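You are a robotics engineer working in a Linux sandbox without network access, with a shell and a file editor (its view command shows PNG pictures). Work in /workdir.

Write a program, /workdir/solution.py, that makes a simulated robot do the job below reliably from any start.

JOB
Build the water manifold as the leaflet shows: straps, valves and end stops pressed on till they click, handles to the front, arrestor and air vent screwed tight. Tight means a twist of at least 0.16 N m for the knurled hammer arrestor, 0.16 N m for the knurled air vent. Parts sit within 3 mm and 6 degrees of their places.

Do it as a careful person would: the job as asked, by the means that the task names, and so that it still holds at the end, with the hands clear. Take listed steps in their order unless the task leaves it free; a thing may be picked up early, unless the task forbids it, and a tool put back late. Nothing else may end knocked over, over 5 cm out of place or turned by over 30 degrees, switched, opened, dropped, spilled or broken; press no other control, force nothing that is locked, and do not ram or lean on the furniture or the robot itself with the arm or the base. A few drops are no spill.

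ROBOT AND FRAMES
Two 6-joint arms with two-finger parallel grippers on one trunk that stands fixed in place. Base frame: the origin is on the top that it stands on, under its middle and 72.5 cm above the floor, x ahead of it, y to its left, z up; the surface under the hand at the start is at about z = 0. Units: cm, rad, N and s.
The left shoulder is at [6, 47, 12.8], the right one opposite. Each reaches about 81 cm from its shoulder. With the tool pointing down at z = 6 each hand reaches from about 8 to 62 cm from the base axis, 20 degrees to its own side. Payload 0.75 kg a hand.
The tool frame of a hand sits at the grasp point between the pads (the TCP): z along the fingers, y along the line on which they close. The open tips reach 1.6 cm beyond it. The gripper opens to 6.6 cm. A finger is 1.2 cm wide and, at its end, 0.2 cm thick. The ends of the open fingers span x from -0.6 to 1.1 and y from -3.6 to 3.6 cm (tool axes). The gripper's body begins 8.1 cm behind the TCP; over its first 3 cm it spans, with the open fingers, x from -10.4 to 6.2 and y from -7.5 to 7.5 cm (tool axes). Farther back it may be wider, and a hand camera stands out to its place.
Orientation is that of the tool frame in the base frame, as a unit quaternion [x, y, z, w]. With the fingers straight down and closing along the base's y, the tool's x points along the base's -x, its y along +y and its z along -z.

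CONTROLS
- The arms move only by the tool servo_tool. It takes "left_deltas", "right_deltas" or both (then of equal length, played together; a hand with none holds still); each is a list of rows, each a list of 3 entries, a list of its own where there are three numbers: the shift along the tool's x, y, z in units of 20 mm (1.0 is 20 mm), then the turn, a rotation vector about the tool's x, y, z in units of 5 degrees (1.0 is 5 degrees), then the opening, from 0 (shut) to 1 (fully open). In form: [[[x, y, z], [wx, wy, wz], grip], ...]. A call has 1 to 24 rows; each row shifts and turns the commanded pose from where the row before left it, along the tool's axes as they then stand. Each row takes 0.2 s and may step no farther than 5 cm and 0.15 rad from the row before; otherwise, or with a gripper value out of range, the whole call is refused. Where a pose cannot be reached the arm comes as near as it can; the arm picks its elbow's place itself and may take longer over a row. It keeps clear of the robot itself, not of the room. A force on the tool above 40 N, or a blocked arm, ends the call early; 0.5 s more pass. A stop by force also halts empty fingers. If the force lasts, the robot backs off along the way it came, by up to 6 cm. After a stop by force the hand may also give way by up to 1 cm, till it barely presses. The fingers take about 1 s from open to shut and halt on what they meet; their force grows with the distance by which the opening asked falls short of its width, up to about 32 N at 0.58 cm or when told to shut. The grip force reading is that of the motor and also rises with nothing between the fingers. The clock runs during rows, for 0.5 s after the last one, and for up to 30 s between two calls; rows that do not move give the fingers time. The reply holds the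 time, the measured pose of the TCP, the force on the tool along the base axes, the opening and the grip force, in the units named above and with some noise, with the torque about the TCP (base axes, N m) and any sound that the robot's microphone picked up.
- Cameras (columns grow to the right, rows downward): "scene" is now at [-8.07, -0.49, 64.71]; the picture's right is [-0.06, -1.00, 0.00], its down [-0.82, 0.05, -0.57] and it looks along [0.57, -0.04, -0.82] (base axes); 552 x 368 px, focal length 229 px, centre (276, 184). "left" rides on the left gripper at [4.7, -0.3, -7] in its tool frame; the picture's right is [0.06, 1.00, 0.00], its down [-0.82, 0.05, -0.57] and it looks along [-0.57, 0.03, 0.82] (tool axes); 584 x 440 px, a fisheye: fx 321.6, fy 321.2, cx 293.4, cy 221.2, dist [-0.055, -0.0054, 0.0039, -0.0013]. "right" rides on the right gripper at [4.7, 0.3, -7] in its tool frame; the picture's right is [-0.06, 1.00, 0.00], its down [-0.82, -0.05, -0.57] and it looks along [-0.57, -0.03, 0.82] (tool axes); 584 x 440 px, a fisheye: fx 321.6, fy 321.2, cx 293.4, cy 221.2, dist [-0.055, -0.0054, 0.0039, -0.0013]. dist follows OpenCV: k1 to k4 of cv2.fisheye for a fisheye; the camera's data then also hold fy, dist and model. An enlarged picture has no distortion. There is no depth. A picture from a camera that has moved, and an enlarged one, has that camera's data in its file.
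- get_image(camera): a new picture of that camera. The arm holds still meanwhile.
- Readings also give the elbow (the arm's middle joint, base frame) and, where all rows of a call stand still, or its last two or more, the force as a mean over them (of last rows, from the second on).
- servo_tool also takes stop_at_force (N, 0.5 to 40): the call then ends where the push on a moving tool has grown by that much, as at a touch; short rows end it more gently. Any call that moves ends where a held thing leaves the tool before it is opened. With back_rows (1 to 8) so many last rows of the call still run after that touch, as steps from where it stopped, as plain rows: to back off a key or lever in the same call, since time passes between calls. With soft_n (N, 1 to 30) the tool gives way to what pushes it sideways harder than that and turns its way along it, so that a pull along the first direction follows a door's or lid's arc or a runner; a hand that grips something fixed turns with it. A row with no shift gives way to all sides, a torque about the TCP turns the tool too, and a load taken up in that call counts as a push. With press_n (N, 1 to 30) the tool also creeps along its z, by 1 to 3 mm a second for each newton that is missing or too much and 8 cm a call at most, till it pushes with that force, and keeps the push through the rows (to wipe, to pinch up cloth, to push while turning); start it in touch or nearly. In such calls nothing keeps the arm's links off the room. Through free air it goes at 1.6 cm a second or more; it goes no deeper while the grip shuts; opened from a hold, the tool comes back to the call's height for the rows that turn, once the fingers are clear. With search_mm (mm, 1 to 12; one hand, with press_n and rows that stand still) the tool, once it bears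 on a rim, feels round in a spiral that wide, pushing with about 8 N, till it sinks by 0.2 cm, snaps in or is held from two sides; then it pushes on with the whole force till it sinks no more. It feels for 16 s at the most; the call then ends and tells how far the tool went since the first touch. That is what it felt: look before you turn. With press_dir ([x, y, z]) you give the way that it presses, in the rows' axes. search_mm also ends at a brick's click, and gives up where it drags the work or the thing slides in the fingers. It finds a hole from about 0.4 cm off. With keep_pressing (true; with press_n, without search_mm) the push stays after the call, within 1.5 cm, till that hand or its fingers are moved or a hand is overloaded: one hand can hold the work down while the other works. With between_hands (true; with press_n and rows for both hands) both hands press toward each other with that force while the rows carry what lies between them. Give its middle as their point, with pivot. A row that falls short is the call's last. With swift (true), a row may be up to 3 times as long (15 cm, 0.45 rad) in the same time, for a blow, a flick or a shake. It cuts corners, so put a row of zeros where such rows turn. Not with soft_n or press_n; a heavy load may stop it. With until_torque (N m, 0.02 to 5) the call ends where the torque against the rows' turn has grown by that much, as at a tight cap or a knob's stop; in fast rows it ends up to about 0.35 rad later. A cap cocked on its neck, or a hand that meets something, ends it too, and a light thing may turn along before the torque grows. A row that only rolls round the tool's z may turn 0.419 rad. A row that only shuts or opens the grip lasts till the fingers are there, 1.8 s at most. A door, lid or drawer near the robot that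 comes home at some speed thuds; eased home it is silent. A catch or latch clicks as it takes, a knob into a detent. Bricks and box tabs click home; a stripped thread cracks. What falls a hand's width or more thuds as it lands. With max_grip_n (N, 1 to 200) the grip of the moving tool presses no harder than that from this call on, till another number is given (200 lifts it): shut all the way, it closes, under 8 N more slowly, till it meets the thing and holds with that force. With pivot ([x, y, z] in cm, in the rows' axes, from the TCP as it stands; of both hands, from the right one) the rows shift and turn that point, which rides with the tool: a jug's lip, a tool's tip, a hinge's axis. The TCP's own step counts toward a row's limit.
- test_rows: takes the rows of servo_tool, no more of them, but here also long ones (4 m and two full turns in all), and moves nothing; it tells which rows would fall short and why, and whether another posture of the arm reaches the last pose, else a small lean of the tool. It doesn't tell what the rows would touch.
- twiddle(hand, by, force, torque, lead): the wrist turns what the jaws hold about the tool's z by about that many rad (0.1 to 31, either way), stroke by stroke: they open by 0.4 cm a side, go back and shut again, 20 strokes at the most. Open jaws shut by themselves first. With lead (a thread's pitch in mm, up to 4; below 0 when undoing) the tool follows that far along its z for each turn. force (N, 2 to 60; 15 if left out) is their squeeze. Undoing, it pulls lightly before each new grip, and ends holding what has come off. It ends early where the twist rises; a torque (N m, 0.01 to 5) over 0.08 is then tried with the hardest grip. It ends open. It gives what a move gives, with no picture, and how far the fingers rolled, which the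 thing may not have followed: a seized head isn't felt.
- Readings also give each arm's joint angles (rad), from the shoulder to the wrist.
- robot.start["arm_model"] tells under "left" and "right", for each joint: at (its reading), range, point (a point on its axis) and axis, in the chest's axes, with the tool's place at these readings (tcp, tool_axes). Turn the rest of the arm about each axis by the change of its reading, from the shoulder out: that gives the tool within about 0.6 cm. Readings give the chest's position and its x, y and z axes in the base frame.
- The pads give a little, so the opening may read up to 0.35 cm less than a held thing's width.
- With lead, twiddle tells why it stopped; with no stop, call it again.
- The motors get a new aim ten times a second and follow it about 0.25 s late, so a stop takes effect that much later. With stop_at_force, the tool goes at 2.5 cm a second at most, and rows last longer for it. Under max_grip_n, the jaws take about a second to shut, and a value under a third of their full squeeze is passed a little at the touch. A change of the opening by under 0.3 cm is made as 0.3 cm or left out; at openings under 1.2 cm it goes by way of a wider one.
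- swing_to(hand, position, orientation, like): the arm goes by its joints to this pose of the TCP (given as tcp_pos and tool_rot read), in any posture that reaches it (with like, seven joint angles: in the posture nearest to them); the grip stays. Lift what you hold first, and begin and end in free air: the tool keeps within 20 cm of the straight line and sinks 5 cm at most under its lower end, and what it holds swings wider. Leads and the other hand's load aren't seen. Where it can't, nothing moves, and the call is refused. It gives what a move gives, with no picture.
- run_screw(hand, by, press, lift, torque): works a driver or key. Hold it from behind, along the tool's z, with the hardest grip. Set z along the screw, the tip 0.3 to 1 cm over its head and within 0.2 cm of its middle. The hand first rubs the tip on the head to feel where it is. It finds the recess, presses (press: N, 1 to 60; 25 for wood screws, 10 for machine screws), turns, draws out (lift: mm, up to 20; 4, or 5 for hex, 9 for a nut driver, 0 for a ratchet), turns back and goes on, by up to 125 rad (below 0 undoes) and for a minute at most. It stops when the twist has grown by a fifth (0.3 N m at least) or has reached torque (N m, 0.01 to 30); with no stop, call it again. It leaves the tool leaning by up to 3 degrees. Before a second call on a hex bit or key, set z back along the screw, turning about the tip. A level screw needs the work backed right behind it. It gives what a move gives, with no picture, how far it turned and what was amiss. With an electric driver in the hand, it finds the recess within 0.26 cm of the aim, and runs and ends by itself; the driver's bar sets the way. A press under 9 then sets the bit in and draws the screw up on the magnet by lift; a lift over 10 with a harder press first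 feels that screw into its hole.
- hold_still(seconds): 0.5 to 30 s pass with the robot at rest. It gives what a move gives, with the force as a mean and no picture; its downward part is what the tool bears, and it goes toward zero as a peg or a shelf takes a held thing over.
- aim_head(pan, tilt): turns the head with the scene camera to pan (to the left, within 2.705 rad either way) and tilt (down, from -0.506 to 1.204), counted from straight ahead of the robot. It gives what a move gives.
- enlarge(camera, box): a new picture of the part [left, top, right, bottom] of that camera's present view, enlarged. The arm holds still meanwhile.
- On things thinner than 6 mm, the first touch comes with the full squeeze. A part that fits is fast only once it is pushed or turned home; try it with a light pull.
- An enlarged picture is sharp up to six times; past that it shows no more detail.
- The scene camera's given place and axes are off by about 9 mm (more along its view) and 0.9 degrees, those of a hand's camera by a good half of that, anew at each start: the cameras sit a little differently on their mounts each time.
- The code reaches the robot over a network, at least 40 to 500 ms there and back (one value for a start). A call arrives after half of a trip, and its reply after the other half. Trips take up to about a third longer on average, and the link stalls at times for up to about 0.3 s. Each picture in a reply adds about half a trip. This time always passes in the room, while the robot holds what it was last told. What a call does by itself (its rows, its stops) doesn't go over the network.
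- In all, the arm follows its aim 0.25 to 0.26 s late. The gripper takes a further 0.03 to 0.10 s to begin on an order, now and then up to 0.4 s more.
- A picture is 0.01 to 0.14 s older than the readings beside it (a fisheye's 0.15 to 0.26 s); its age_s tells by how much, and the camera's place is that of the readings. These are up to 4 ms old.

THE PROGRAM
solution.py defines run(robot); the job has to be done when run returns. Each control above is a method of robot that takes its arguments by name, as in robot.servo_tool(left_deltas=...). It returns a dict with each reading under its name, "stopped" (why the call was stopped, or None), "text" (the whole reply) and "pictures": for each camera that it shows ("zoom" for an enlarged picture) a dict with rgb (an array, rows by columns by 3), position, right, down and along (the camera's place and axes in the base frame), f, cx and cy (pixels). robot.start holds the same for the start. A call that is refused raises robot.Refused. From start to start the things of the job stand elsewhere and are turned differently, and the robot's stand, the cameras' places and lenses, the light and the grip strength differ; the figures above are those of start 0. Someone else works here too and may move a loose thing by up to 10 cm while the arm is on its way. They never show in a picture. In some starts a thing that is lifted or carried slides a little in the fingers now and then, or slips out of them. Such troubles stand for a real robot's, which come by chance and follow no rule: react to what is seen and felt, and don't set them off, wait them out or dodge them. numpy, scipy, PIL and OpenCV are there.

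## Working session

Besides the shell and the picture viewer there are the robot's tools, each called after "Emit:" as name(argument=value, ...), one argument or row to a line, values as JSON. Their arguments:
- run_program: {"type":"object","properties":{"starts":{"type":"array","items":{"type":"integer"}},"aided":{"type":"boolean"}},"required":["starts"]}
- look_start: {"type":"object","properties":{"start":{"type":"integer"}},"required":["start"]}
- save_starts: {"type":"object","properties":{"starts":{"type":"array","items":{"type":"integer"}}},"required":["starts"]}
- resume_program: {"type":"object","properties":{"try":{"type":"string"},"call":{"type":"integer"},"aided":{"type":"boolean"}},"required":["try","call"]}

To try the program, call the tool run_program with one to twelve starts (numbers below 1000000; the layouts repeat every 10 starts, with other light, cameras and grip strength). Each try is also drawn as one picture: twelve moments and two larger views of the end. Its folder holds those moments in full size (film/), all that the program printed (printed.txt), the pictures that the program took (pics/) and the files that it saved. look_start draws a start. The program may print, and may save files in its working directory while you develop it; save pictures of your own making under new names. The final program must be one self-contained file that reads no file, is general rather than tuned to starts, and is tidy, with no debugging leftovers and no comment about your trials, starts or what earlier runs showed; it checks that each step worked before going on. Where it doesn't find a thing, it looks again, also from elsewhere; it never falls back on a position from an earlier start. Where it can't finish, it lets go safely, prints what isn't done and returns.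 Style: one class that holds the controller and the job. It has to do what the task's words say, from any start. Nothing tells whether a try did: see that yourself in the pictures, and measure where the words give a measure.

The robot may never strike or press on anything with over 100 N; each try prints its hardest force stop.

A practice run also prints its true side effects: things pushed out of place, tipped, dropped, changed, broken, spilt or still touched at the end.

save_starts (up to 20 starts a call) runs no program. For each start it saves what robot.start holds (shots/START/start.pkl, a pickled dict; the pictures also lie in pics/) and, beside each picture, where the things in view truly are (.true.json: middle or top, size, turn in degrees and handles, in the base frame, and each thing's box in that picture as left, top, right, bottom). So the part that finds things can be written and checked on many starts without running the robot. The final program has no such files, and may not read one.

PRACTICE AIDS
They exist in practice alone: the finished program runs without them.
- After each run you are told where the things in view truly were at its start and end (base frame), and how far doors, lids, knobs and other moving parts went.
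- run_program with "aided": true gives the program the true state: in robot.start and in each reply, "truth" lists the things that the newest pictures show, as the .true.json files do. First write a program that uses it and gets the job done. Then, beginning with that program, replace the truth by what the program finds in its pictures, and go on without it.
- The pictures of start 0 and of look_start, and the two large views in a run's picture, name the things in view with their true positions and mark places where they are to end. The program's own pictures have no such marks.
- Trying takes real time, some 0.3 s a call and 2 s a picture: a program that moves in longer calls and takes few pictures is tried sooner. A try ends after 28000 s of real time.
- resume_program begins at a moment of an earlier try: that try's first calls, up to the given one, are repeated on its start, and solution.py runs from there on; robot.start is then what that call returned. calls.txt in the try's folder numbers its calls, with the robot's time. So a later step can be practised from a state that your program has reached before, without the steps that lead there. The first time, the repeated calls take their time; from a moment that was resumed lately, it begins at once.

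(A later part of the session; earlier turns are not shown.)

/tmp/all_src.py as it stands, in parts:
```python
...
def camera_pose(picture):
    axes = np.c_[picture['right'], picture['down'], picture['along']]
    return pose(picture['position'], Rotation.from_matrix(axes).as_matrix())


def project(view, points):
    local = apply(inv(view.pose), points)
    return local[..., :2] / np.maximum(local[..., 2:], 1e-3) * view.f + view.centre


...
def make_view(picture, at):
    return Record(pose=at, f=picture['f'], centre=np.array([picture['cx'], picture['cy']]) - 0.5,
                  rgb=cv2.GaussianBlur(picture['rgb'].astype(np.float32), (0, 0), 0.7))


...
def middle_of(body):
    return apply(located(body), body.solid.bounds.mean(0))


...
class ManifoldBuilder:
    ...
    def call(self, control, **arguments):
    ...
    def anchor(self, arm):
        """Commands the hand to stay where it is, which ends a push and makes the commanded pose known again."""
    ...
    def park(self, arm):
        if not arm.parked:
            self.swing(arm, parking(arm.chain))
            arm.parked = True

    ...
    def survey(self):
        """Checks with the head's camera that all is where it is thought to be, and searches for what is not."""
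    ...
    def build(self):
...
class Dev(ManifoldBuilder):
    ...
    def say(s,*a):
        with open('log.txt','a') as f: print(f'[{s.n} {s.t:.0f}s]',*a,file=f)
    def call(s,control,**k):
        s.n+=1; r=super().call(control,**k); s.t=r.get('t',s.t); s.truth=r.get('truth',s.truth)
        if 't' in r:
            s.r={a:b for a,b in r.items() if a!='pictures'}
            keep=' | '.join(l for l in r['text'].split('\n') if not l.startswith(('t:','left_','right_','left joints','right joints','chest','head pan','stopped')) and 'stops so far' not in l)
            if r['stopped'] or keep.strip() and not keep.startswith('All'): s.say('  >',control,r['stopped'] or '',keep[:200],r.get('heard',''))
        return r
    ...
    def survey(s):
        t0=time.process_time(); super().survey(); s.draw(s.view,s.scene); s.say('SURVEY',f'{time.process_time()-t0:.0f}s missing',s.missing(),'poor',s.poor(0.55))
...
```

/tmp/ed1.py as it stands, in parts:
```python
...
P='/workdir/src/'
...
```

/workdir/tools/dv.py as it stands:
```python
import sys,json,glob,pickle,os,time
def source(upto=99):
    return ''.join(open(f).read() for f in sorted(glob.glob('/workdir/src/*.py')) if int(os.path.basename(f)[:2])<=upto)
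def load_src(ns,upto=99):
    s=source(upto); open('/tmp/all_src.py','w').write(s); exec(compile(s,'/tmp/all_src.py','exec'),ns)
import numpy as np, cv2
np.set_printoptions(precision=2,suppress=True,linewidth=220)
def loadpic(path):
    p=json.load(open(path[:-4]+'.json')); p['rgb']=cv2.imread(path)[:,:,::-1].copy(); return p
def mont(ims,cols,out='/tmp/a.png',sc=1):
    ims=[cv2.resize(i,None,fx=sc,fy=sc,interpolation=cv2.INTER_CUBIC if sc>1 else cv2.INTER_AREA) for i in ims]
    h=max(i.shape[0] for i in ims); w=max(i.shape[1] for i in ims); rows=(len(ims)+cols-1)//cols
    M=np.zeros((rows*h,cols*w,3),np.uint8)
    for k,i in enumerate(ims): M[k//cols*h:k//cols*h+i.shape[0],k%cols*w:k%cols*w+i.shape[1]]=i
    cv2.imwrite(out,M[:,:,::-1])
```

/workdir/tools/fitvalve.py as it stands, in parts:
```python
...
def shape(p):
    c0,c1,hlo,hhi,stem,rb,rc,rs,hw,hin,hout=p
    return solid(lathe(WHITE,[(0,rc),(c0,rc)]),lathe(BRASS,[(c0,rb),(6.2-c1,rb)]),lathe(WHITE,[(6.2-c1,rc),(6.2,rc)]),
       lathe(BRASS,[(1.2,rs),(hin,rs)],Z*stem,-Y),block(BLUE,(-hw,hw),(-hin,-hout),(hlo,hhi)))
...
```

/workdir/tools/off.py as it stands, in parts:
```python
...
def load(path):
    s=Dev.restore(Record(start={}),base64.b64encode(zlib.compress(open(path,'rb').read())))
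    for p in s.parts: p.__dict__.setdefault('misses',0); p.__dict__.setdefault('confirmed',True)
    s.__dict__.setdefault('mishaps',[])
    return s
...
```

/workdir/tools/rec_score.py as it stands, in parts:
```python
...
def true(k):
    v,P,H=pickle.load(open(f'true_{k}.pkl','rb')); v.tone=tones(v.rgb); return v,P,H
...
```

View /workdir/runs/042_start218/film.png

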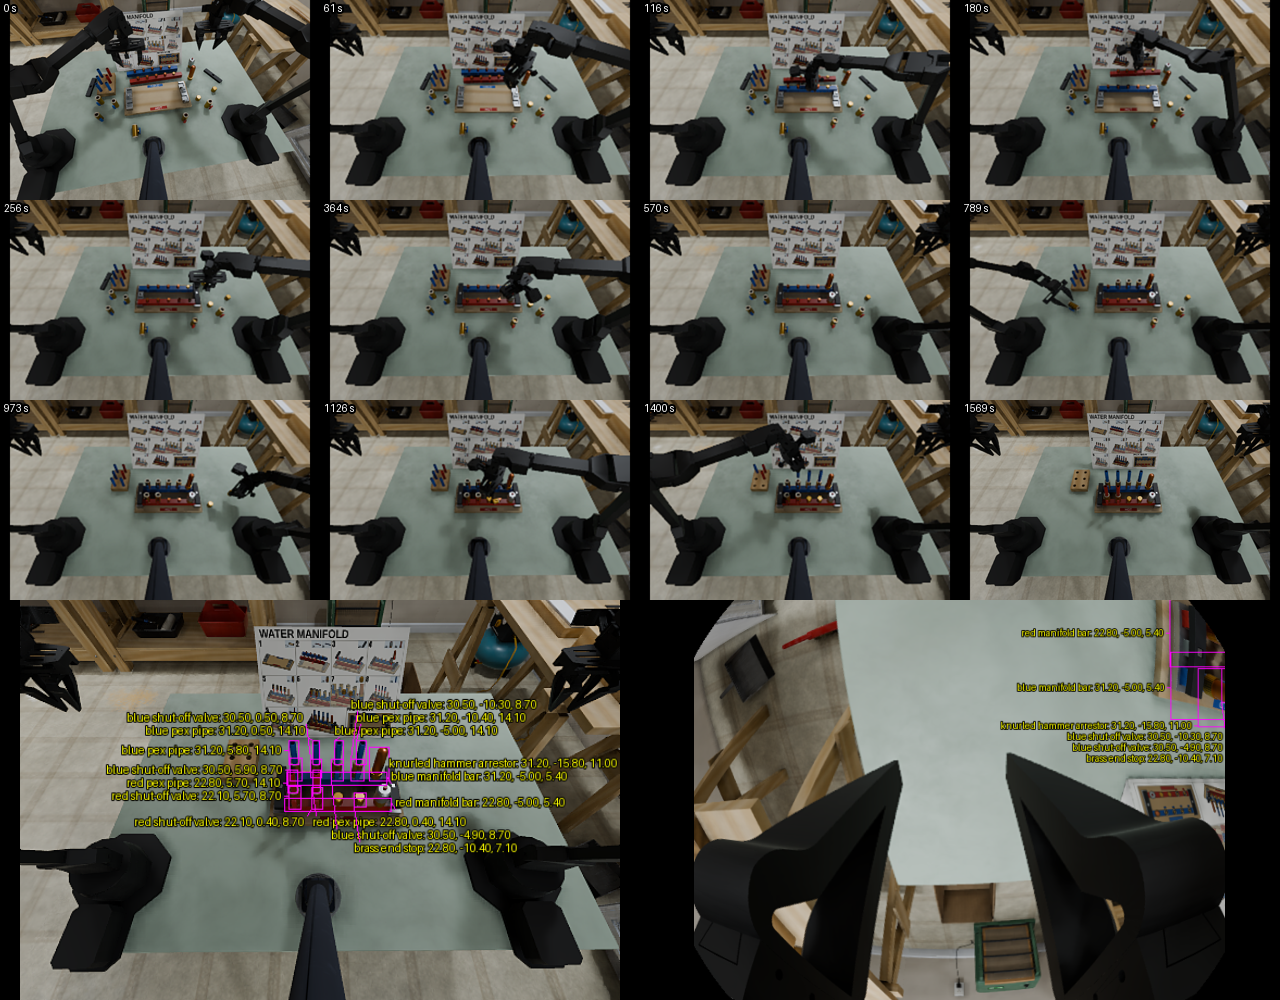

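```bash
cd /workdir && python3 - <<'E'
import glob,cv2,numpy as np
tiles=[]
for d in sorted(glob.glob('runs/042_start*')):
    f=sorted(glob.glob(d+'/film/11_*'))[0]; im=cv2.imread(f); h,w=im.shape[:2]
    k=int(d[-3:])%10; cy={0:0.42,5:0.42,7:0.57,9:0.57}.get(k,0.47); cx={0:0.5,5:0.5}.get(k,0.535)
    c=im[int((cy-0.17)*h):int((cy+0.15)*h),int((cx-0.15)*w):int((cx+0.15)*w)]
    c=cv2.resize(c,(480,340),interpolation=cv2.INTER_CUBIC); cv2.putText(c,d[-3:],(4,18),0,0.6,(0,255,255),2); tiles.append(c)
print(h,w)
cv2.imwrite('/tmp/ends.png',np.vstack([np.hstack(tiles[i:i+4]) for i in (0,4,8)]))
E
for d in runs/042_start*; do echo $d $(ls $d/pics/*.png | wc -l) $(tail -1 $d/calls.txt); done; ls runs/042_start218/pics | tail -12; sed -n 1,5p runs/042_start218/calls.txt
```

```text
400 640
runs/042_start210 163 664 1472.6 s swing_to
runs/042_start211 236 863 1917.2 s swing_to
runs/042_start212 172 662 1402.2 s swing_to
runs/042_start213 159 590 1286.1 s swing_to
runs/042_start214 220 798 1839.1 s swing_to
runs/042_start215 171 643 1388.2 s swing_to
runs/042_start216 170 621 1211.4 s swing_to
runs/042_start217 160 606 1228.1 s swing_to
runs/042_start218 192 691 1568.7 s swing_to
runs/042_start219 179 717 1436.4 s swing_to
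runs/042_start226 158 628 1166.4 s swing_to
runs/042_start227 162 615 1466.0 s swing_to
722_zoom.json
722_zoom.png
724_zoom.json
724_zoom.png
728_zoom.json
728_zoom.png
730_zoom.json
730_zoom.png
732_zoom.json
732_zoom.png
744_zoom.json
744_zoom.png
1 0.9 s swing_to
2 5.3 s servo_tool
3 6.3 s swing_to
4 9.3 s servo_tool
5 10.7 s aim_head
```

View /tmp/ends.png

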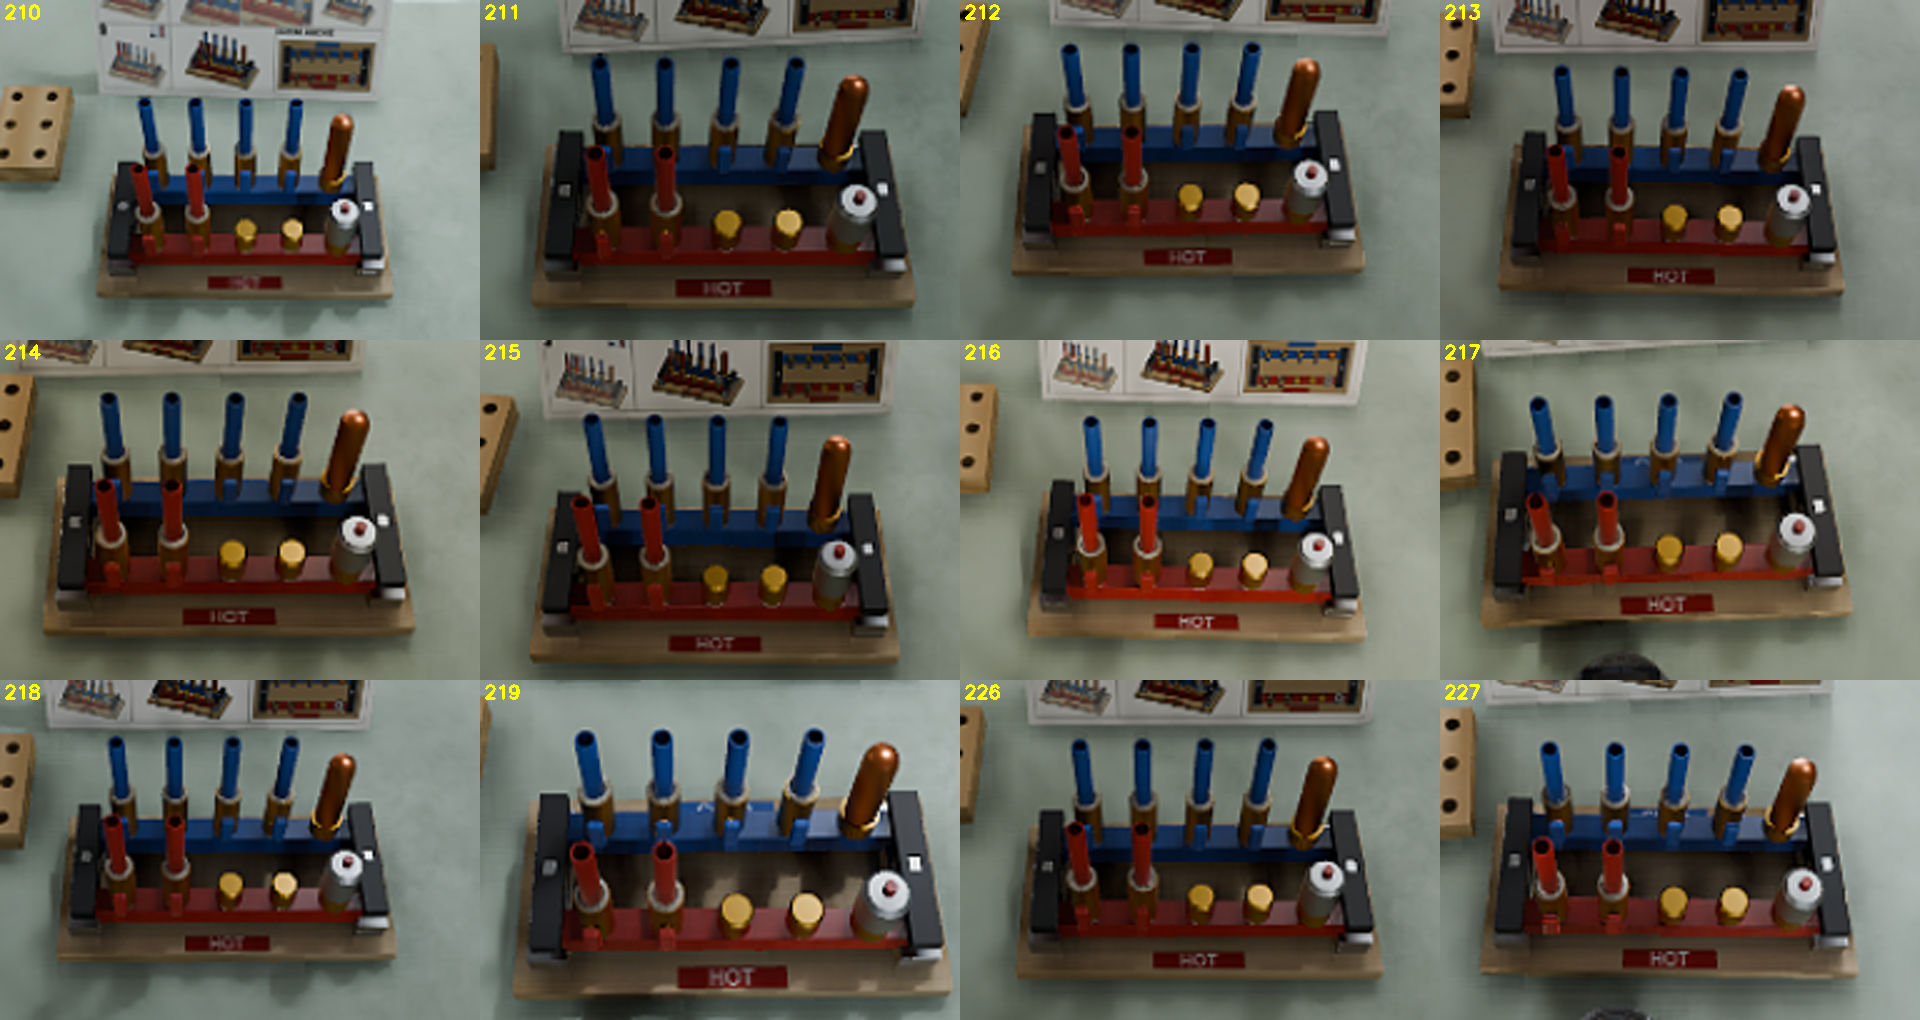

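```bash
cd /workdir && for d in runs/042_start*; do echo "== $d"; awk '{$1="";$2="";$3="";print}' $d/calls.txt | sort | uniq -c | tr '\n' ';'; echo; done; cat runs/042_start211/printed.txt; cat runs/042_start218/pics/744_zoom.json | head -30; python3 - <<'E'
import glob
for d in sorted(glob.glob('/workdir/runs/042_start*')):
    L=[l.split() for l in open(d+'/calls.txt')]
    print(d[-3:],'surveys at',[(l[0],l[1]) for l in L if l[-1]=='get_image'])
E
```

```text
== runs/042_start210
      1    aim_head;    158    enlarge;      2    get_image;    441    servo_tool;     62    swing_to;
== runs/042_start211
      1    aim_head;    226    enlarge;      7    get_image;    554    servo_tool;     75    swing_to;
== runs/042_start212
      1    aim_head;    167    enlarge;      2    get_image;    431    servo_tool;     61    swing_to;
== runs/042_start213
      1    aim_head;    155    enlarge;      1    get_image;    378    servo_tool;     55    swing_to;
== runs/042_start214
      1    aim_head;    213    enlarge;      4    get_image;    512    servo_tool;     68    swing_to;
== runs/042_start215
      1    aim_head;    166    enlarge;      2    get_image;    415    servo_tool;     59    swing_to;
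== runs/042_start216
      1    aim_head;    165    enlarge;      2    get_image;    394    servo_tool;     59    swing_to;
== runs/042_start217
      1    aim_head;    155    enlarge;      2    get_image;    394    servo_tool;     54    swing_to;
== runs/042_start218
      1    aim_head;    186    enlarge;      3    get_image;    441    servo_tool;     60    swing_to;
== runs/042_start219
      1    aim_head;    175    enlarge;      1    get_image;    475    servo_tool;     65    swing_to;
== runs/042_start226
      1    aim_head;    154    enlarge;      1    get_image;    416    servo_tool;     56    swing_to;
== runs/042_start227
      1    aim_head;    157    enlarge;      2    get_image;    399    servo_tool;     56    swing_to;
blue valve: the arm was stopped on its way
blue valve: the arm was stopped on its way
red valve: the arm was stopped on its way
red valve: the red valve is not where it was thought to be
red valve: the handle of the red valve is not to the front
end stop: the end stop is not home
The manifold is built.
{"position": [20.61, 14.41, 24.99], "right": [0.9462, 0.3229, -0.0198], "down": [0.2095, -0.5648, 0.7982], "along": [0.2466, -0.7595, -0.602], "f": 310.2, "cx": 295.1, "cy": 395.5, "age_s": 0.204}210 surveys at [('6', '12.1'), ('297', '648.7')]
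211 surveys at [('6', '11.4'), ('360', '787.3'), ('425', '940.0'), ('472', '1060.3'), ('552', '1264.1'), ('595', '1358.5'), ('679', '1538.0')]
212 surveys at [('6', '11.1'), ('272', '581.3')]
213 surveys at [('6', '11.3')]
214 surveys at [('6', '11.1'), ('391', '892.2'), ('494', '1145.3'), ('520', '1195.1')]
215 surveys at [('6', '11.4'), ('319', '660.9')]
216 surveys at [('6', '9.9'), ('277', '544.5')]
217 surveys at [('6', '9.8'), ('103', '214.2')]
218 surveys at [('6', '11.0'), ('53', '135.0'), ('471', '1057.7')]
219 surveys at [('6', '10.0')]
226 surveys at [('6', '10.4')]
227 surveys at [('6', '11.4'), ('215', '494.4')]
```

```bash
cd /workdir && cat > /tmp/around.py <<'E'
import sys,glob,os,cv2,numpy as np
def pictures(run):
    calls=[int(l.split()[0]) for l in open(run+'/calls.txt') if l.split()[-1] in('enlarge','get_image')]
    files=sorted([f for f in glob.glob(run+'/pics/*.png') if not os.path.basename(f).startswith('000')],key=lambda f:int(os.path.basename(f).split('_')[0]))
    return list(zip(calls,files))
rows=[]
for spec in sys.argv[2:]:
    st,c=spec.split(':'); P=pictures(glob.glob(f'/workdir/runs/*_start{st}')[-1]); k=[a for a,_ in P].index(int(c)); row=[]
    for j in (k-3,k-2,k-1,k+5,k+6):
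        im=cv2.resize(cv2.imread(P[j][1]),(360,300),interpolation=cv2.INTER_AREA); cv2.putText(im,f'{st} #{P[j][0]}',(4,18),0,0.55,(0,255,255),2); row.append(im)
    rows.append(np.hstack(row))
cv2.imwrite(sys.argv[1],np.vstack(rows))
E
python3 /tmp/around.py /tmp/a1.png 211:360 211:425 211:472 211:552 211:679; python3 /tmp/around.py /tmp/a2.png 214:391 215:319 227:215 218:471 217:103
```

```text
(no output)
```

View /tmp/a1.png

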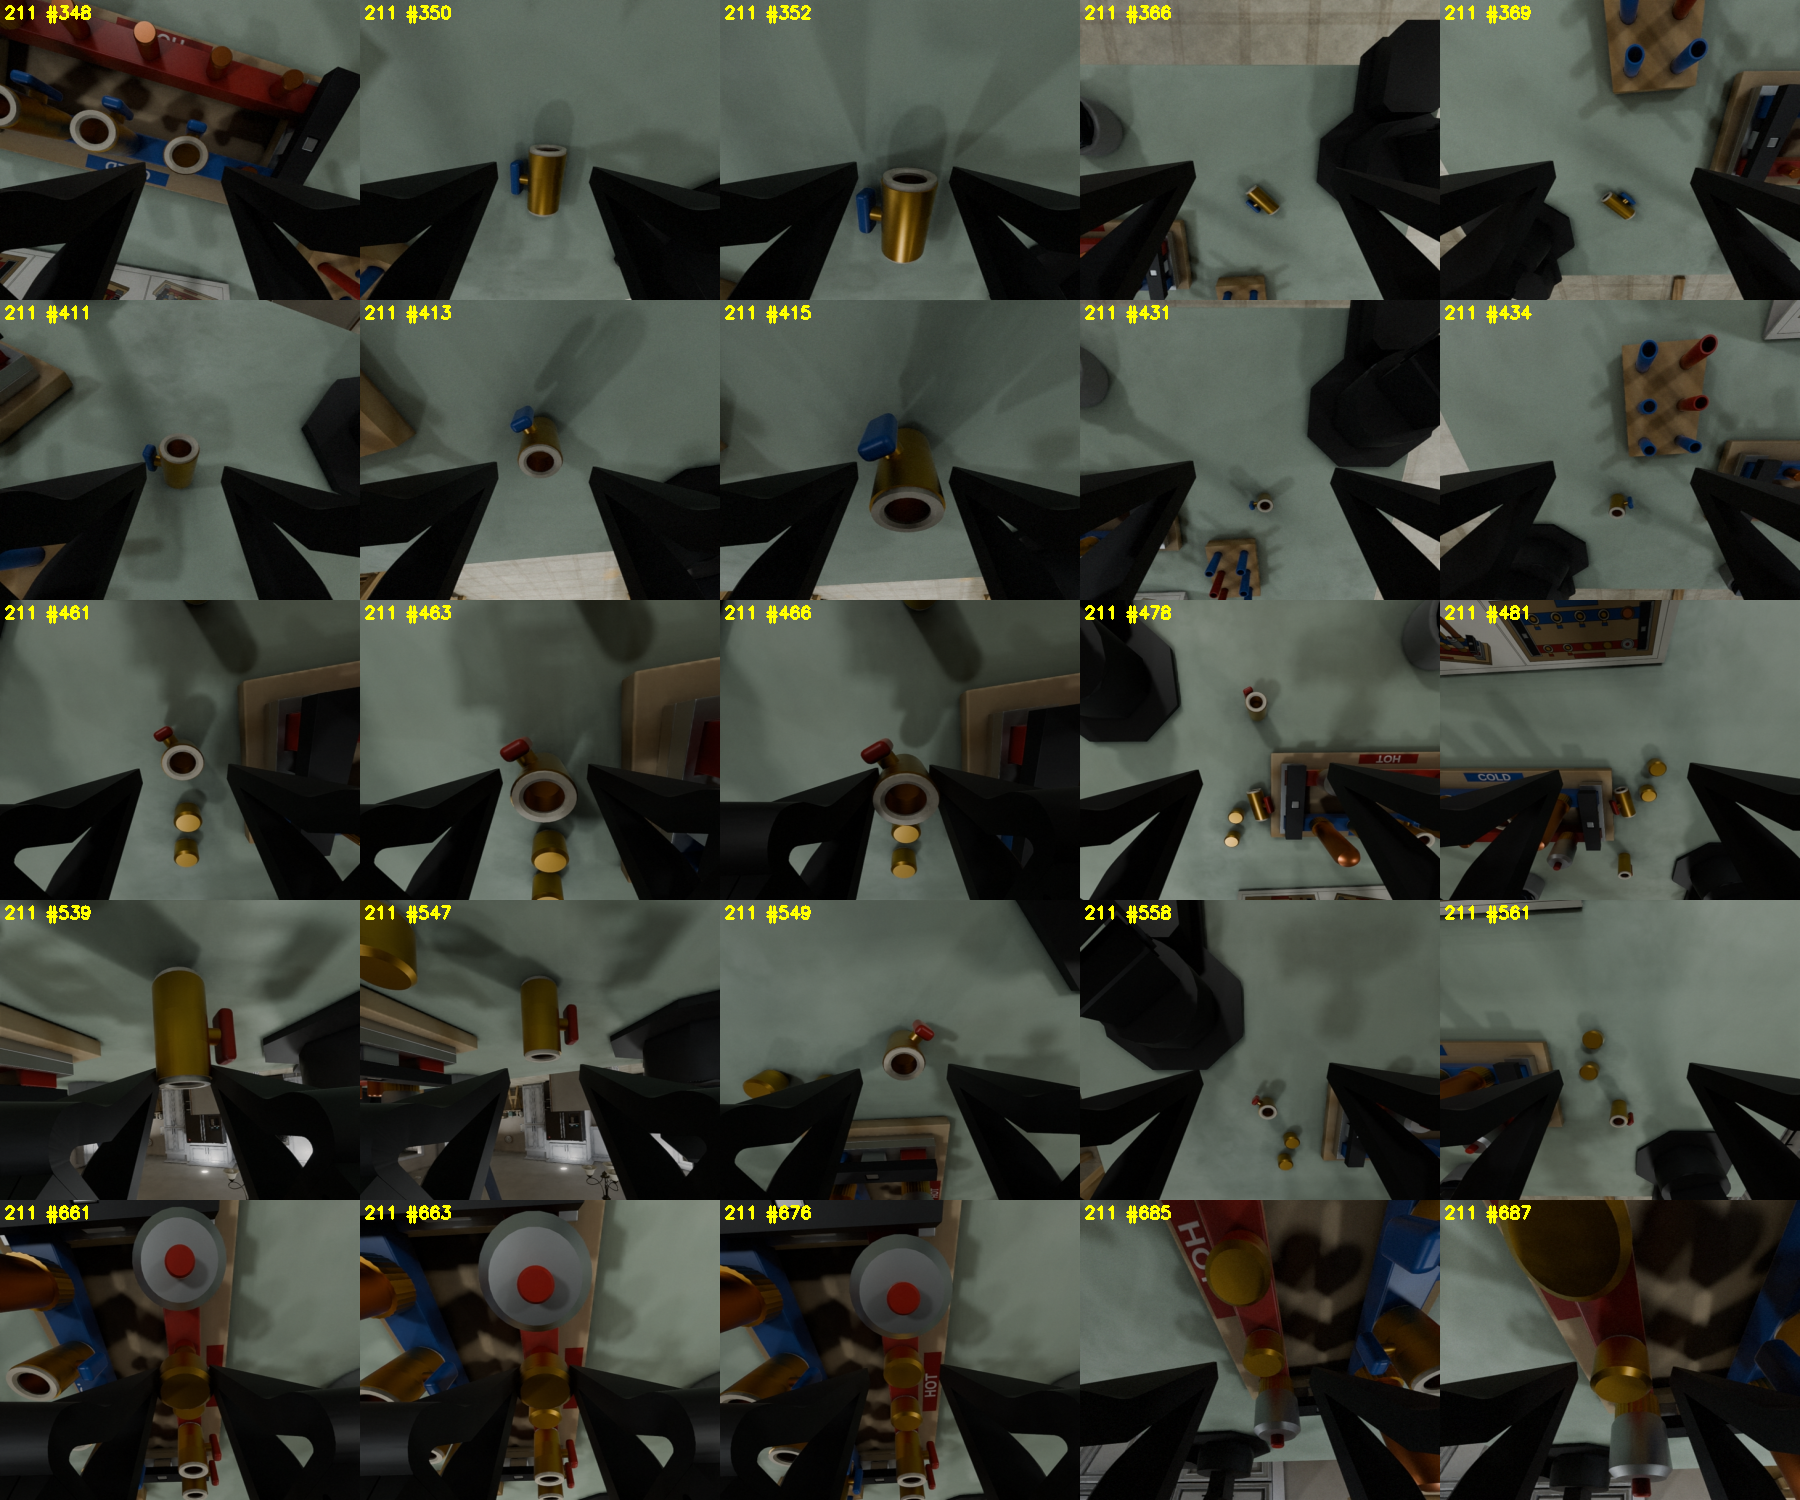

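View /tmp/a2.png

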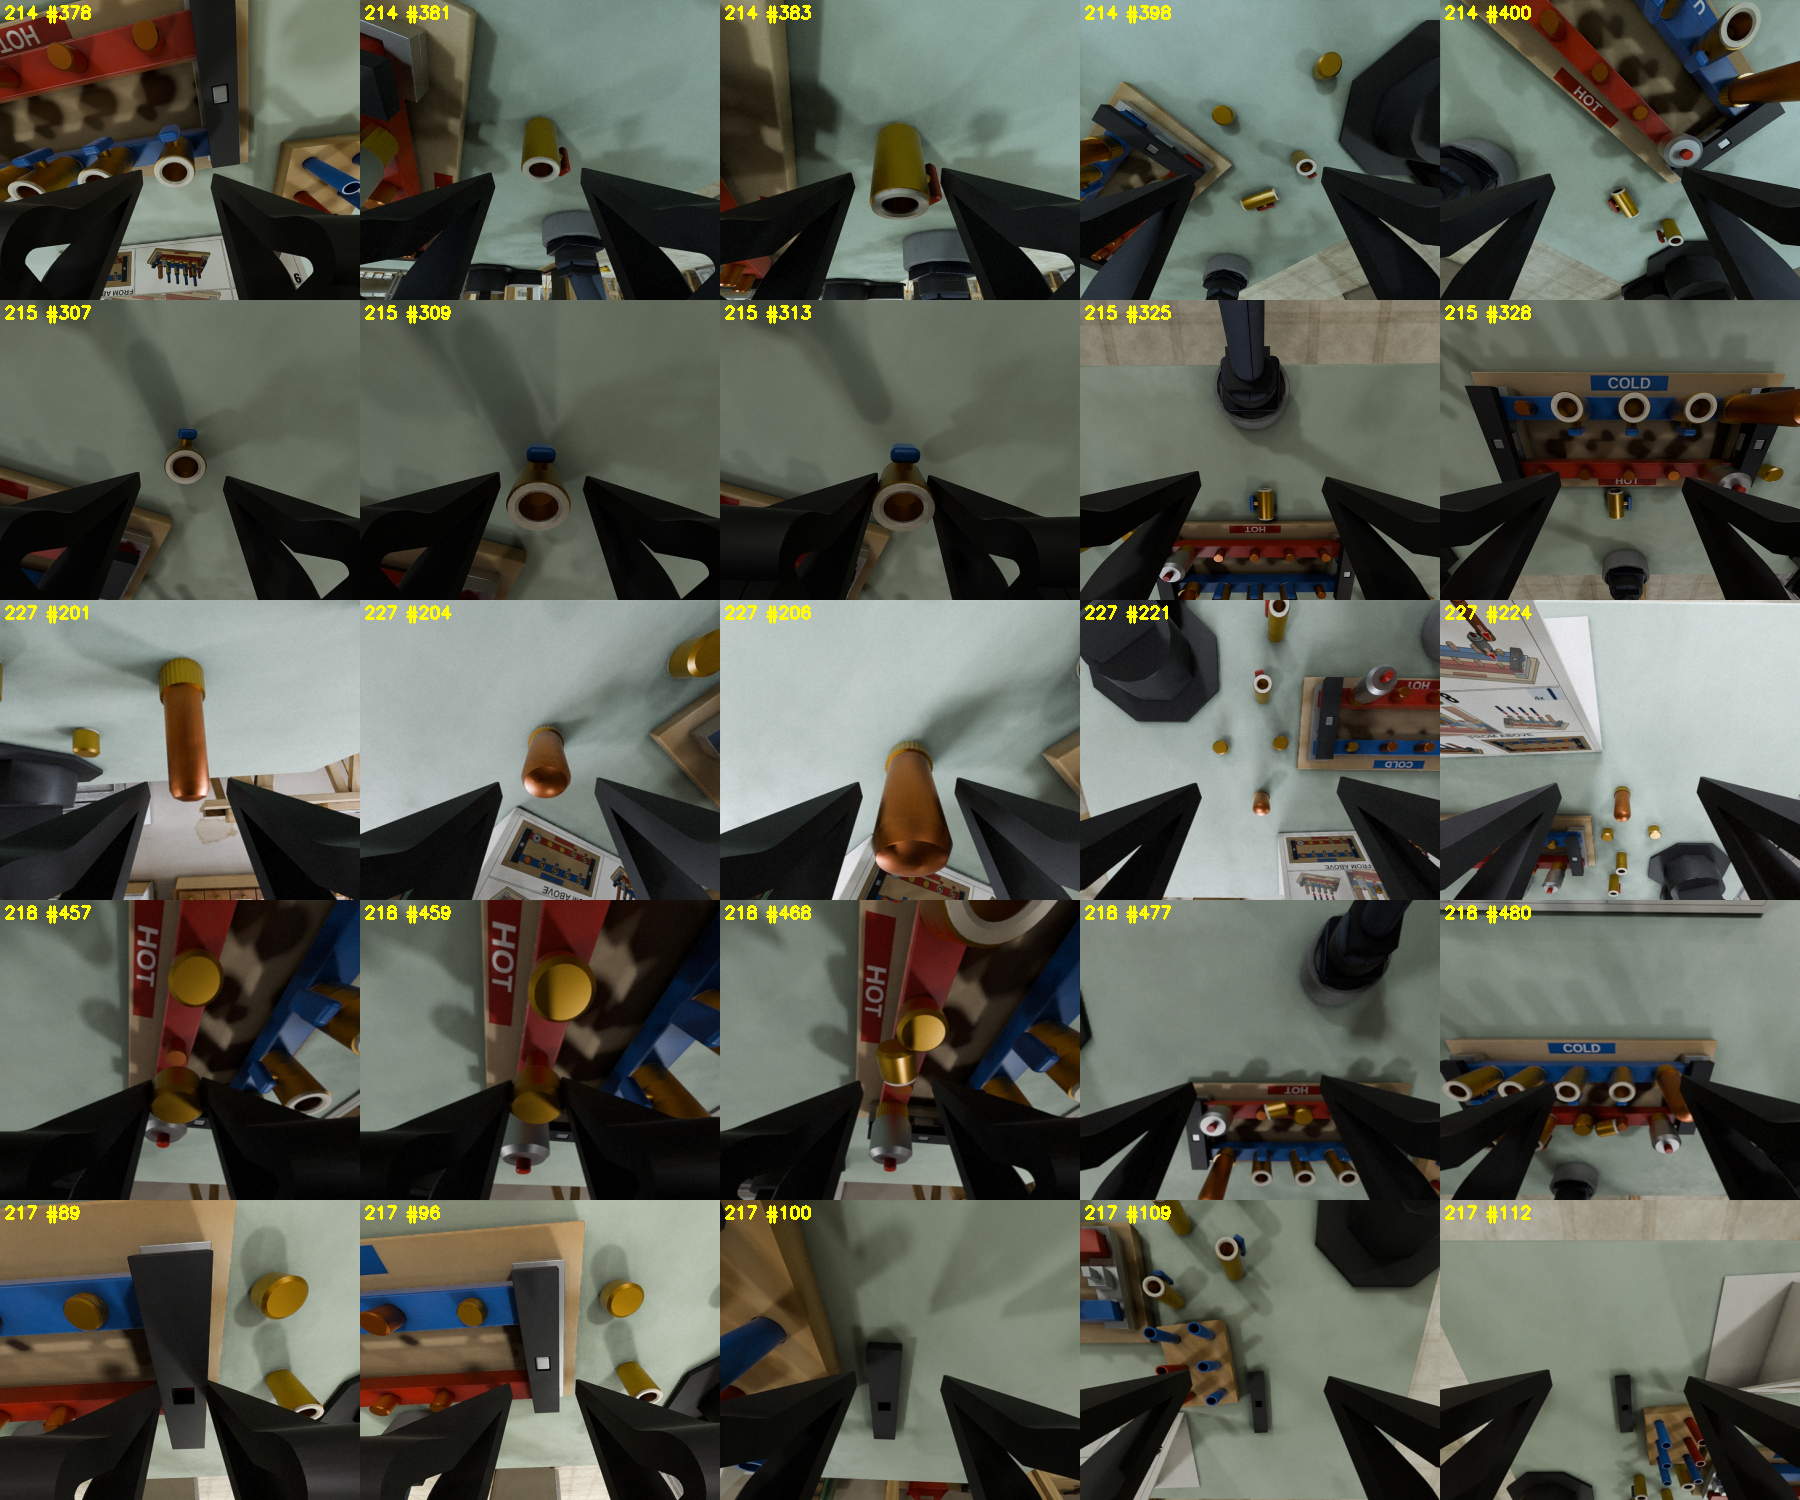

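```bash
cd /workdir && cat tools/build.py && python3 - <<'E'
import json,glob
f=sorted(glob.glob('/workdir/shots/0/pics/*.true.json'))
for g in f:
    t=json.load(open(g)); print(g,type(t),len(t)); 
t=json.load(open(f[0])); print(json.dumps(t)[:1500])
E
grep -n "def leaflet_seats" -A32 src/55_plan.py; grep -h "vent\|strap" runs/*/printed.txt 2>/dev/null | head -5
```

```text
"""build.py [dev] [experiment.py] [checkpoint.pkl] -> solution.py"""
import sys,zlib,base64; sys.path.insert(0,'/workdir/tools')
from dv import source
s=source()
if len(sys.argv)>1:
    s=s.split('\ndef run(robot)')[0]+open('/workdir/tools/devclass.py').read()
    for a in sys.argv[1:]:
        if a.endswith('.pkl'): s+='\nBLOB='+repr(base64.b64encode(zlib.compress(open(a,'rb').read())))+'\n'
        if a.endswith('.py'): s+=open(a).read()
compile(s,'solution.py','exec'); open('/workdir/solution.py','w').write(s); print(len(s.splitlines()),'lines')
/workdir/shots/0/pics/000_left.true.json <class 'dict'> 2
/workdir/shots/0/pics/000_right.true.json <class 'dict'> 2
/workdir/shots/0/pics/000_scene.true.json <class 'dict'> 2
{"time_s": 0.0, "things": [{"name": "blue manifold bar", "centre": [51.1, -7.0, 2.4], "size": [32.0, 2.6, 4.8], "yaw": -90.0, "tilt": 0, "foot_top_z": [0.0, 4.8], "box": [167, 228, 266, 272]}, {"name": "blue pex pipe", "centre": [43.0, 32.7, 4.9], "size": [1.6, 1.6, 9.0], "yaw": -90.0, "tilt": 0, "foot_top_z": [0.4, 9.4], "box": [478, 209, 495, 221]}, {"name": "blue pex pipe", "centre": [48.0, 32.7, 4.9], "size": [1.6, 1.6, 9.0], "yaw": -90.0, "tilt": 0, "foot_top_z": [0.4, 9.4]}, {"name": "blue pex pipe", "centre": [53.0, 32.8, 4.9], "size": [1.6, 1.6, 9.0], "yaw": -90.0, "tilt": 0, "foot_top_z": [0.4, 9.4]}, {"name": "blue pex pipe", "centre": [43.0, 27.7, 4.9], "size": [1.6, 1.6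, 9.0], "yaw": -90.0, "tilt": 0, "foot_top_z": [0.4, 9.4]}, {"name": "red manifold bar", "centre": [44.5, 1.5, 2.4], "size": [32.0, 2.6, 4.8], "yaw": -87.0, "tilt": 0, "foot_top_z": [0.0, 4.8], "box": [73, 173, 354, 221]}, {"name": "red pex pipe", "centre": [48.0, 27.7, 4.9], "size": [1.6, 1.6, 9.0], "yaw": -90.0, "tilt": 0, "foot_top_z": [0.4, 9.4]}, {"name": "red pex pipe", "centre": [53.0, 27.8, 4.9], "size": [1.6, 1.6, 9.0], "yaw": -90.0, "tilt": 0, "foot_top_z": [0.4, 9.4]}, {"name": "blue shut-off valve", "centre": [19.9, 21.1, 3.1], "size": [2.7, 4.0, 6.2], "yaw": -82.0, "tilt": 0, "foot_top_z": [0.0, 6.2], "box": [391, -58, 471, 10]}, {"name": "blue shut-off valve", "centre": [25.6, 27.8, 3.1], "size": [2.7, 4.0, 6.2], "yaw": -75.0, "tilt": 0, "foot_top_z": [0.0, 6.2], "box": [452, 18, 522, 
175:def leaflet_seats():
176-    """All seats, in the order of the leaflet's steps."""
177-    def port(name, bar, number, height=2.55):
178-        return make_seat(name, bar, pose(((number - 3) * PORT_PITCH, 0, height)))
179-
180-    board = make_seat('board', None, pose())
181-    blue = make_seat('blue bar', board, pose((0, BAR_ROW, 2.9)))
182-    red = make_seat('red bar', board, pose((0, -BAR_ROW, 2.9)))
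183-    straps = [make_seat('strap', board, pose((x, 0, 5.5)) @ turned(Z, math.pi / 2)) for x in (POST_X, -POST_X)]
184-    blue_valves = [port('blue valve', blue, number) for number in (4, 3, 2, 1)]
185-    red_valves = [port('red valve', red, number) for number in (1, 2)]
186-    return [board, blue, red, *straps, port('vent', red, 5, 2.7), port('arrestor', blue, 5, 2.7),
187-            *blue_valves, *red_valves, port('end stop', red, 3), port('end stop', red, 4),
188-            *[make_seat('blue pipe', valve, pose(Z * 4)) for valve in blue_valves],
189-            *[make_seat('red pipe', valve, pose(Z * 4)) for valve in red_valves[::-1]]]
board [31.63 -0.58  0.04] -91; blue bar [50.69 -7.84 -0.  ] -91; red bar [44.07  0.77 -0.  ] -87; rack [47.94 29.49 -0.01] 89; red pipe [52.92 26.94  0.4 ] 89; blue pipe [52.97 31.94  0.39] 89; red pipe [47.92 26.99  0.4 ] 89; blue pipe [47.96 31.99  0.39] 89; blue pipe [42.92 27.03  0.39] 89; blue pipe [42.97 32.03  0.39] 89; leaflet [56.35  0.27 -0.01] -92; strap [ 33.87 -39.15  -0.  ] 75; strap [37.   38.96 -0.  ] 100; arrestor [ 41.02 -25.92  -0.  ] 0; red valve [ 23.02 -31.89  -0.  ] -84; blue valve [33.54 24.48  0.  ] -100; blue valve [26.15 27.54 -0.  ] -76; blue valve [17.12 26.59 -0.  ] -69; blue valve [20.43 20.84 -0.  ] -82; red valve [ 17.16 -17.37  -0.  ] -82; end stop [ 22.55 -24.64  -0.  ] 0; end stop [ 31.39 -26.34  -0.  ] 0; vent [ 40.15 -32.71  -0.  ] 0; 
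    arm,goal,_=bring(s,s.part('strap'),board,pose((POST_X,0,5.5)))
    arm,goal,_=bring(s,s.part('strap'),board,pose((POST_X,0,5.5))@turned(Z,math.pi/2))
[88 128s] strap 1.2048093083280307 ('left', 0, 1.5, 0.3, 1, 1)
[98 143s]   look left f 310 strap:154/0.82
```

```bash
cd /workdir && ls tools/exp exp 2>/dev/null | tail -5; cat > /tmp/probe.py <<'E'

def probe(s,robot):
    whole=robot.get_image(camera='scene')['pictures']['scene']; view=make_view(whole,camera_pose(whole)); seen={}
    for p in s.parts:
        if p.name in('vent','strap','end stop','board'):
            u,v=project(view,middle_of(p)); r=robot.enlarge(camera='scene',box=[int(u-14),int(v-12),int(u+14),int(v+12)])
            t=r.get('truth') or []; t=t['things'] if isinstance(t,dict) else t
            for th in t: seen[th['name'],tuple(th['centre'])]=th
    for th in seen.values(): s.say('TRUTH',th)
    print('; '.join(f"{n.split()[-1]} {list(c)} {th['yaw']:.0f}/{th.get('tilt')}" for (n,c),th in seen.items() if not any(w in n for w in('valve','pipe','arrestor'))))
def run(robot):
    s=Dev(robot)
    try:
        if QUICK:
            for a in s.arms: s.anchor(a); s.park(a)
            s.call('aim_head',pan=0,tilt=1.05); s.survey()
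        else: s.build()
        probe(s,robot)
    except Exception: s.say(traceback.format_exc()); raise
E
(echo; echo "QUICK=True"; cat /tmp/probe.py) > /tmp/e19q.py; (echo; echo "QUICK=False"; cat /tmp/probe.py) > /tmp/e19.py; python3 tools/build.py dev /tmp/e19q.py
```

```text
e6.py
e7.py
e8.py
e9.py
lib.py
2410 lines
```

Emit:
run_program(
  starts=[0],
  aided=true,
)

```text
start 0: the program ran to its end; ended at 42 s after 17 calls; force stops 0; side effects: none; picture: runs/043_start0/film.png
truly, at the start (base frame, cm): blue manifold bar middle [51.1, -7.0, 2.4], turned -90.0 degrees; blue pex pipe middle [43.0, 32.7, 4.9], turned -90.0 degrees; blue pex pipe middle [48.0, 32.7, 4.9], turned -90.0 degrees; blue pex pipe middle [53.0, 32.8, 4.9], turned -90.0 degrees; blue pex pipe middle [43.0, 27.7, 4.9], turned -90.0 degrees; red manifold bar middle [44.5, 1.5, 2.4], turned -87.0 degrees; red pex pipe middle [48.0, 27.7, 4.9], turned -90.0 degrees; red pex pipe middle [53.0, 27.8, 4.9], turned -90.0 degrees; blue shut-off valve middle [19.9, 21.1, 3.1], turned -82.0 degrees; blue shut-off valve middle [25.6, 27.8, 3.1], turned -75.0 degrees; blue shut-off valve middle [16.6, 26.7, 3.1], turned -68.0 degrees; blue shut-off valve middle [32.9, 25.1, 3.1], turned -98.0 degrees; knurled hammer arrestor middle [41.7, -25.2, 5.4], turned -74.0 degrees; red shut-off valve middle [17.1, -17.0, 3.1], turned -81.0 degrees; red shut-off valve middle [23.1, -31.4, 3.1], turned -83.0 degrees; brass end stop middle [23.3, -24.1, 1.5], turned -93.0 degrees
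truly, at the end (base frame, cm): blue manifold bar middle [51.1, -7.0, 2.4], turned -90.0 degrees; blue pex pipe middle [43.0, 32.7, 4.9], turned -90.0 degrees; blue pex pipe middle [48.0, 32.7, 4.9], turned -90.0 degrees; blue pex pipe middle [53.0, 32.8, 4.9], turned -90.0 degrees; blue pex pipe middle [43.0, 27.7, 4.9], turned -90.0 degrees; red manifold bar middle [44.5, 1.5, 2.4], turned -87.0 degrees; red pex pipe middle [48.0, 27.7, 4.9], turned -90.0 degrees; red pex pipe middle [53.0, 27.8, 4.9], turned -90.0 degrees; blue shut-off valve middle [19.9, 21.1, 3.1], turned -82.0 degrees; blue shut-off valve middle [25.6, 27.8, 3.1], turned -75.0 degrees; blue shut-off valve middle [16.6, 26.7, 3.1], turned -68.0 degrees; blue shut-off valve middle [32.9, 25.1, 3.1], turned -98.0 degrees; knurled hammer arrestor middle [41.7, -25.2, 5.4], turned -74.0 degrees; red shut-off valve middle [17.1, -17.0, 3.1], turned -81.0 degrees; red shut-off valve middle [23.1, -31.4, 3.1], turned -83.0 degrees; brass end stop middle [23.3, -24.1, 1.5], turned -93.0 degrees
bar [51.1, -7.0, 2.4] -90/0; bar [44.5, 1.5, 2.4] -87/0; stop [23.3, -24.1, 1.5] -93/0
```

```bash
cd /workdir && grep TRUTH runs/043_start0/log.txt | cut -c1-200; ls runs/043_start0/pics | tail; python3 - <<'E'
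import json,glob
for g in sorted(glob.glob('/workdir/shots/0/pics/*.true.json')):
    t=json.load(open(g)); print(g,[(x['name'],'box' in x) for x in t['things']])
E
grep -rl "air vent" runs shots start0 2>/dev/null | head
```

```text
[10 10s] TRUTH {'name': 'blue manifold bar', 'centre': [51.1, -7.0, 2.4], 'size': [32.0, 2.6, 4.8], 'yaw': -90.0, 'tilt': 0, 'foot_top_z': [0.0, 4.8]}
[10 10s] TRUTH {'name': 'blue pex pipe', 'centre': [43.0, 32.7, 4.9], 'size': [1.6, 1.6, 9.0], 'yaw': -90.0, 'tilt': 0, 'foot_top_z': [0.4, 9.4]}
[10 10s] TRUTH {'name': 'blue pex pipe', 'centre': [48.0, 32.7, 4.9], 'size': [1.6, 1.6, 9.0], 'yaw': -90.0, 'tilt': 0, 'foot_top_z': [0.4, 9.4]}
[10 10s] TRUTH {'name': 'blue pex pipe', 'centre': [53.0, 32.8, 4.9], 'size': [1.6, 1.6, 9.0], 'yaw': -90.0, 'tilt': 0, 'foot_top_z': [0.4, 9.4]}
[10 10s] TRUTH {'name': 'blue pex pipe', 'centre': [43.0, 27.7, 4.9], 'size': [1.6, 1.6, 9.0], 'yaw': -90.0, 'tilt': 0, 'foot_top_z': [0.4, 9.4]}
[10 10s] TRUTH {'name': 'red manifold bar', 'centre': [44.5, 1.5, 2.4], 'size': [32.0, 2.6, 4.8], 'yaw': -87.0, 'tilt': 0, 'foot_top_z': [0.0, 4.8]}
[10 10s] TRUTH {'name': 'red pex pipe', 'centre': [48.0, 27.7, 4.9], 'size': [1.6, 1.6, 9.0], 'yaw': -90.0, 'tilt': 0, 'foot_top_z': [0.4, 9.4]}
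[10 10s] TRUTH {'name': 'red pex pipe', 'centre': [53.0, 27.8, 4.9], 'size': [1.6, 1.6, 9.0], 'yaw': -90.0, 'tilt': 0, 'foot_top_z': [0.4, 9.4]}
[10 10s] TRUTH {'name': 'blue shut-off valve', 'centre': [19.9, 21.1, 3.1], 'size': [2.7, 4.0, 6.2], 'yaw': -82.0, 'tilt': 0, 'foot_top_z': [0.0, 6.2]}
[10 10s] TRUTH {'name': 'blue shut-off valve', 'centre': [25.6, 27.8, 3.1], 'size': [2.7, 4.0, 6.2], 'yaw': -75.0, 'tilt': 0, 'foot_top_z': [0.0, 6.2]}
[10 10s] TRUTH {'name': 'blue shut-off valve', 'centre': [16.6, 26.7, 3.1], 'size': [2.7, 4.0, 6.2], 'yaw': -68.0, 'tilt': 0, 'foot_top_z': [0.0, 6.2]}
[10 10s] TRUTH {'name': 'blue shut-off valve', 'centre': [32.9, 25.1, 3.1], 'size': [2.7, 4.0, 6.2], 'yaw': -98.0, 'tilt': 0, 'foot_top_z': [0.0, 6.2]}
[10 10s] TRUTH {'name': 'knurled hammer arrestor', 'centre': [41.7, -25.2, 5.4], 'size': [3.2, 3.2, 10.7], 'yaw': -74.0, 'tilt': 0, 'foot_top_z': [0.0, 10.7]}
[10 10s] TRUTH {'name': 'red shut-off valve', 'centre': [17.1, -17.0, 3.1], 'size': [2.7, 4.0, 6.2], 'yaw': -81.0, 'tilt': 0, 'foot_top_z': [0.0, 6.2]}
[10 10s] TRUTH {'name': 'red shut-off valve', 'centre': [23.1, -31.4, 3.1], 'size': [2.7, 4.0, 6.2], 'yaw': -83.0, 'tilt': 0, 'foot_top_z': [0.0, 6.2]}
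[10 10s] TRUTH {'name': 'brass end stop', 'centre': [23.3, -24.1, 1.5], 'size': [2.7, 2.7, 3.0], 'yaw': -93.0, 'tilt': 0, 'foot_top_z': [0.0, 3.0]}
014_zoom.json
014_zoom.png
015_zoom.json
015_zoom.png
016_zoom.json
016_zoom.png
017_zoom.json
017_zoom.png
018_zoom.json
018_zoom.png
/workdir/shots/0/pics/000_left.true.json [('blue manifold bar', True), ('blue pex pipe', True), ('blue pex pipe', False), ('blue pex pipe', False), ('blue pex pipe', False), ('red manifold bar', True), ('red pex pipe', False), ('red pex pipe', False), ('blue shut-off valve', True), ('blue shut-off valve', True), ('blue shut-off valve', True), ('blue shut-off valve', True), ('knurled hammer arrestor', True), ('red shut-off valve', True), ('red shut-off valve', True), ('brass end stop', True)]
/workdir/shots/0/pics/000_right.true.json [('blue manifold bar', True), ('blue pex pipe', True), ('blue pex pipe', True), ('blue pex pipe', False), ('blue pex pipe', True), ('red manifold bar', True), ('red pex pipe', True), ('red pex pipe', False), ('blue shut-off valve', True), ('blue shut-off valve', True), ('blue shut-off valve', True), ('blue shut-off valve', True), ('knurled hammer arrestor', True), ('red shut-off valve', True), ('red shut-off valve', True), ('brass end stop', True)]
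/workdir/shots/0/pics/000_scene.true.json [('blue manifold bar', True), ('blue pex pipe', True), ('blue pex pipe', True), ('blue pex pipe', True), ('blue pex pipe', True), ('red manifold bar', True), ('red pex pipe', True), ('red pex pipe', True), ('blue shut-off valve', True), ('blue shut-off valve', True), ('blue shut-off valve', True), ('blue shut-off valve', True), ('knurled hammer arrestor', True), ('red shut-off valve', True), ('red shut-off valve', True), ('brass end stop', True)]
runs/016_start0/cp_strap0.pkl
```

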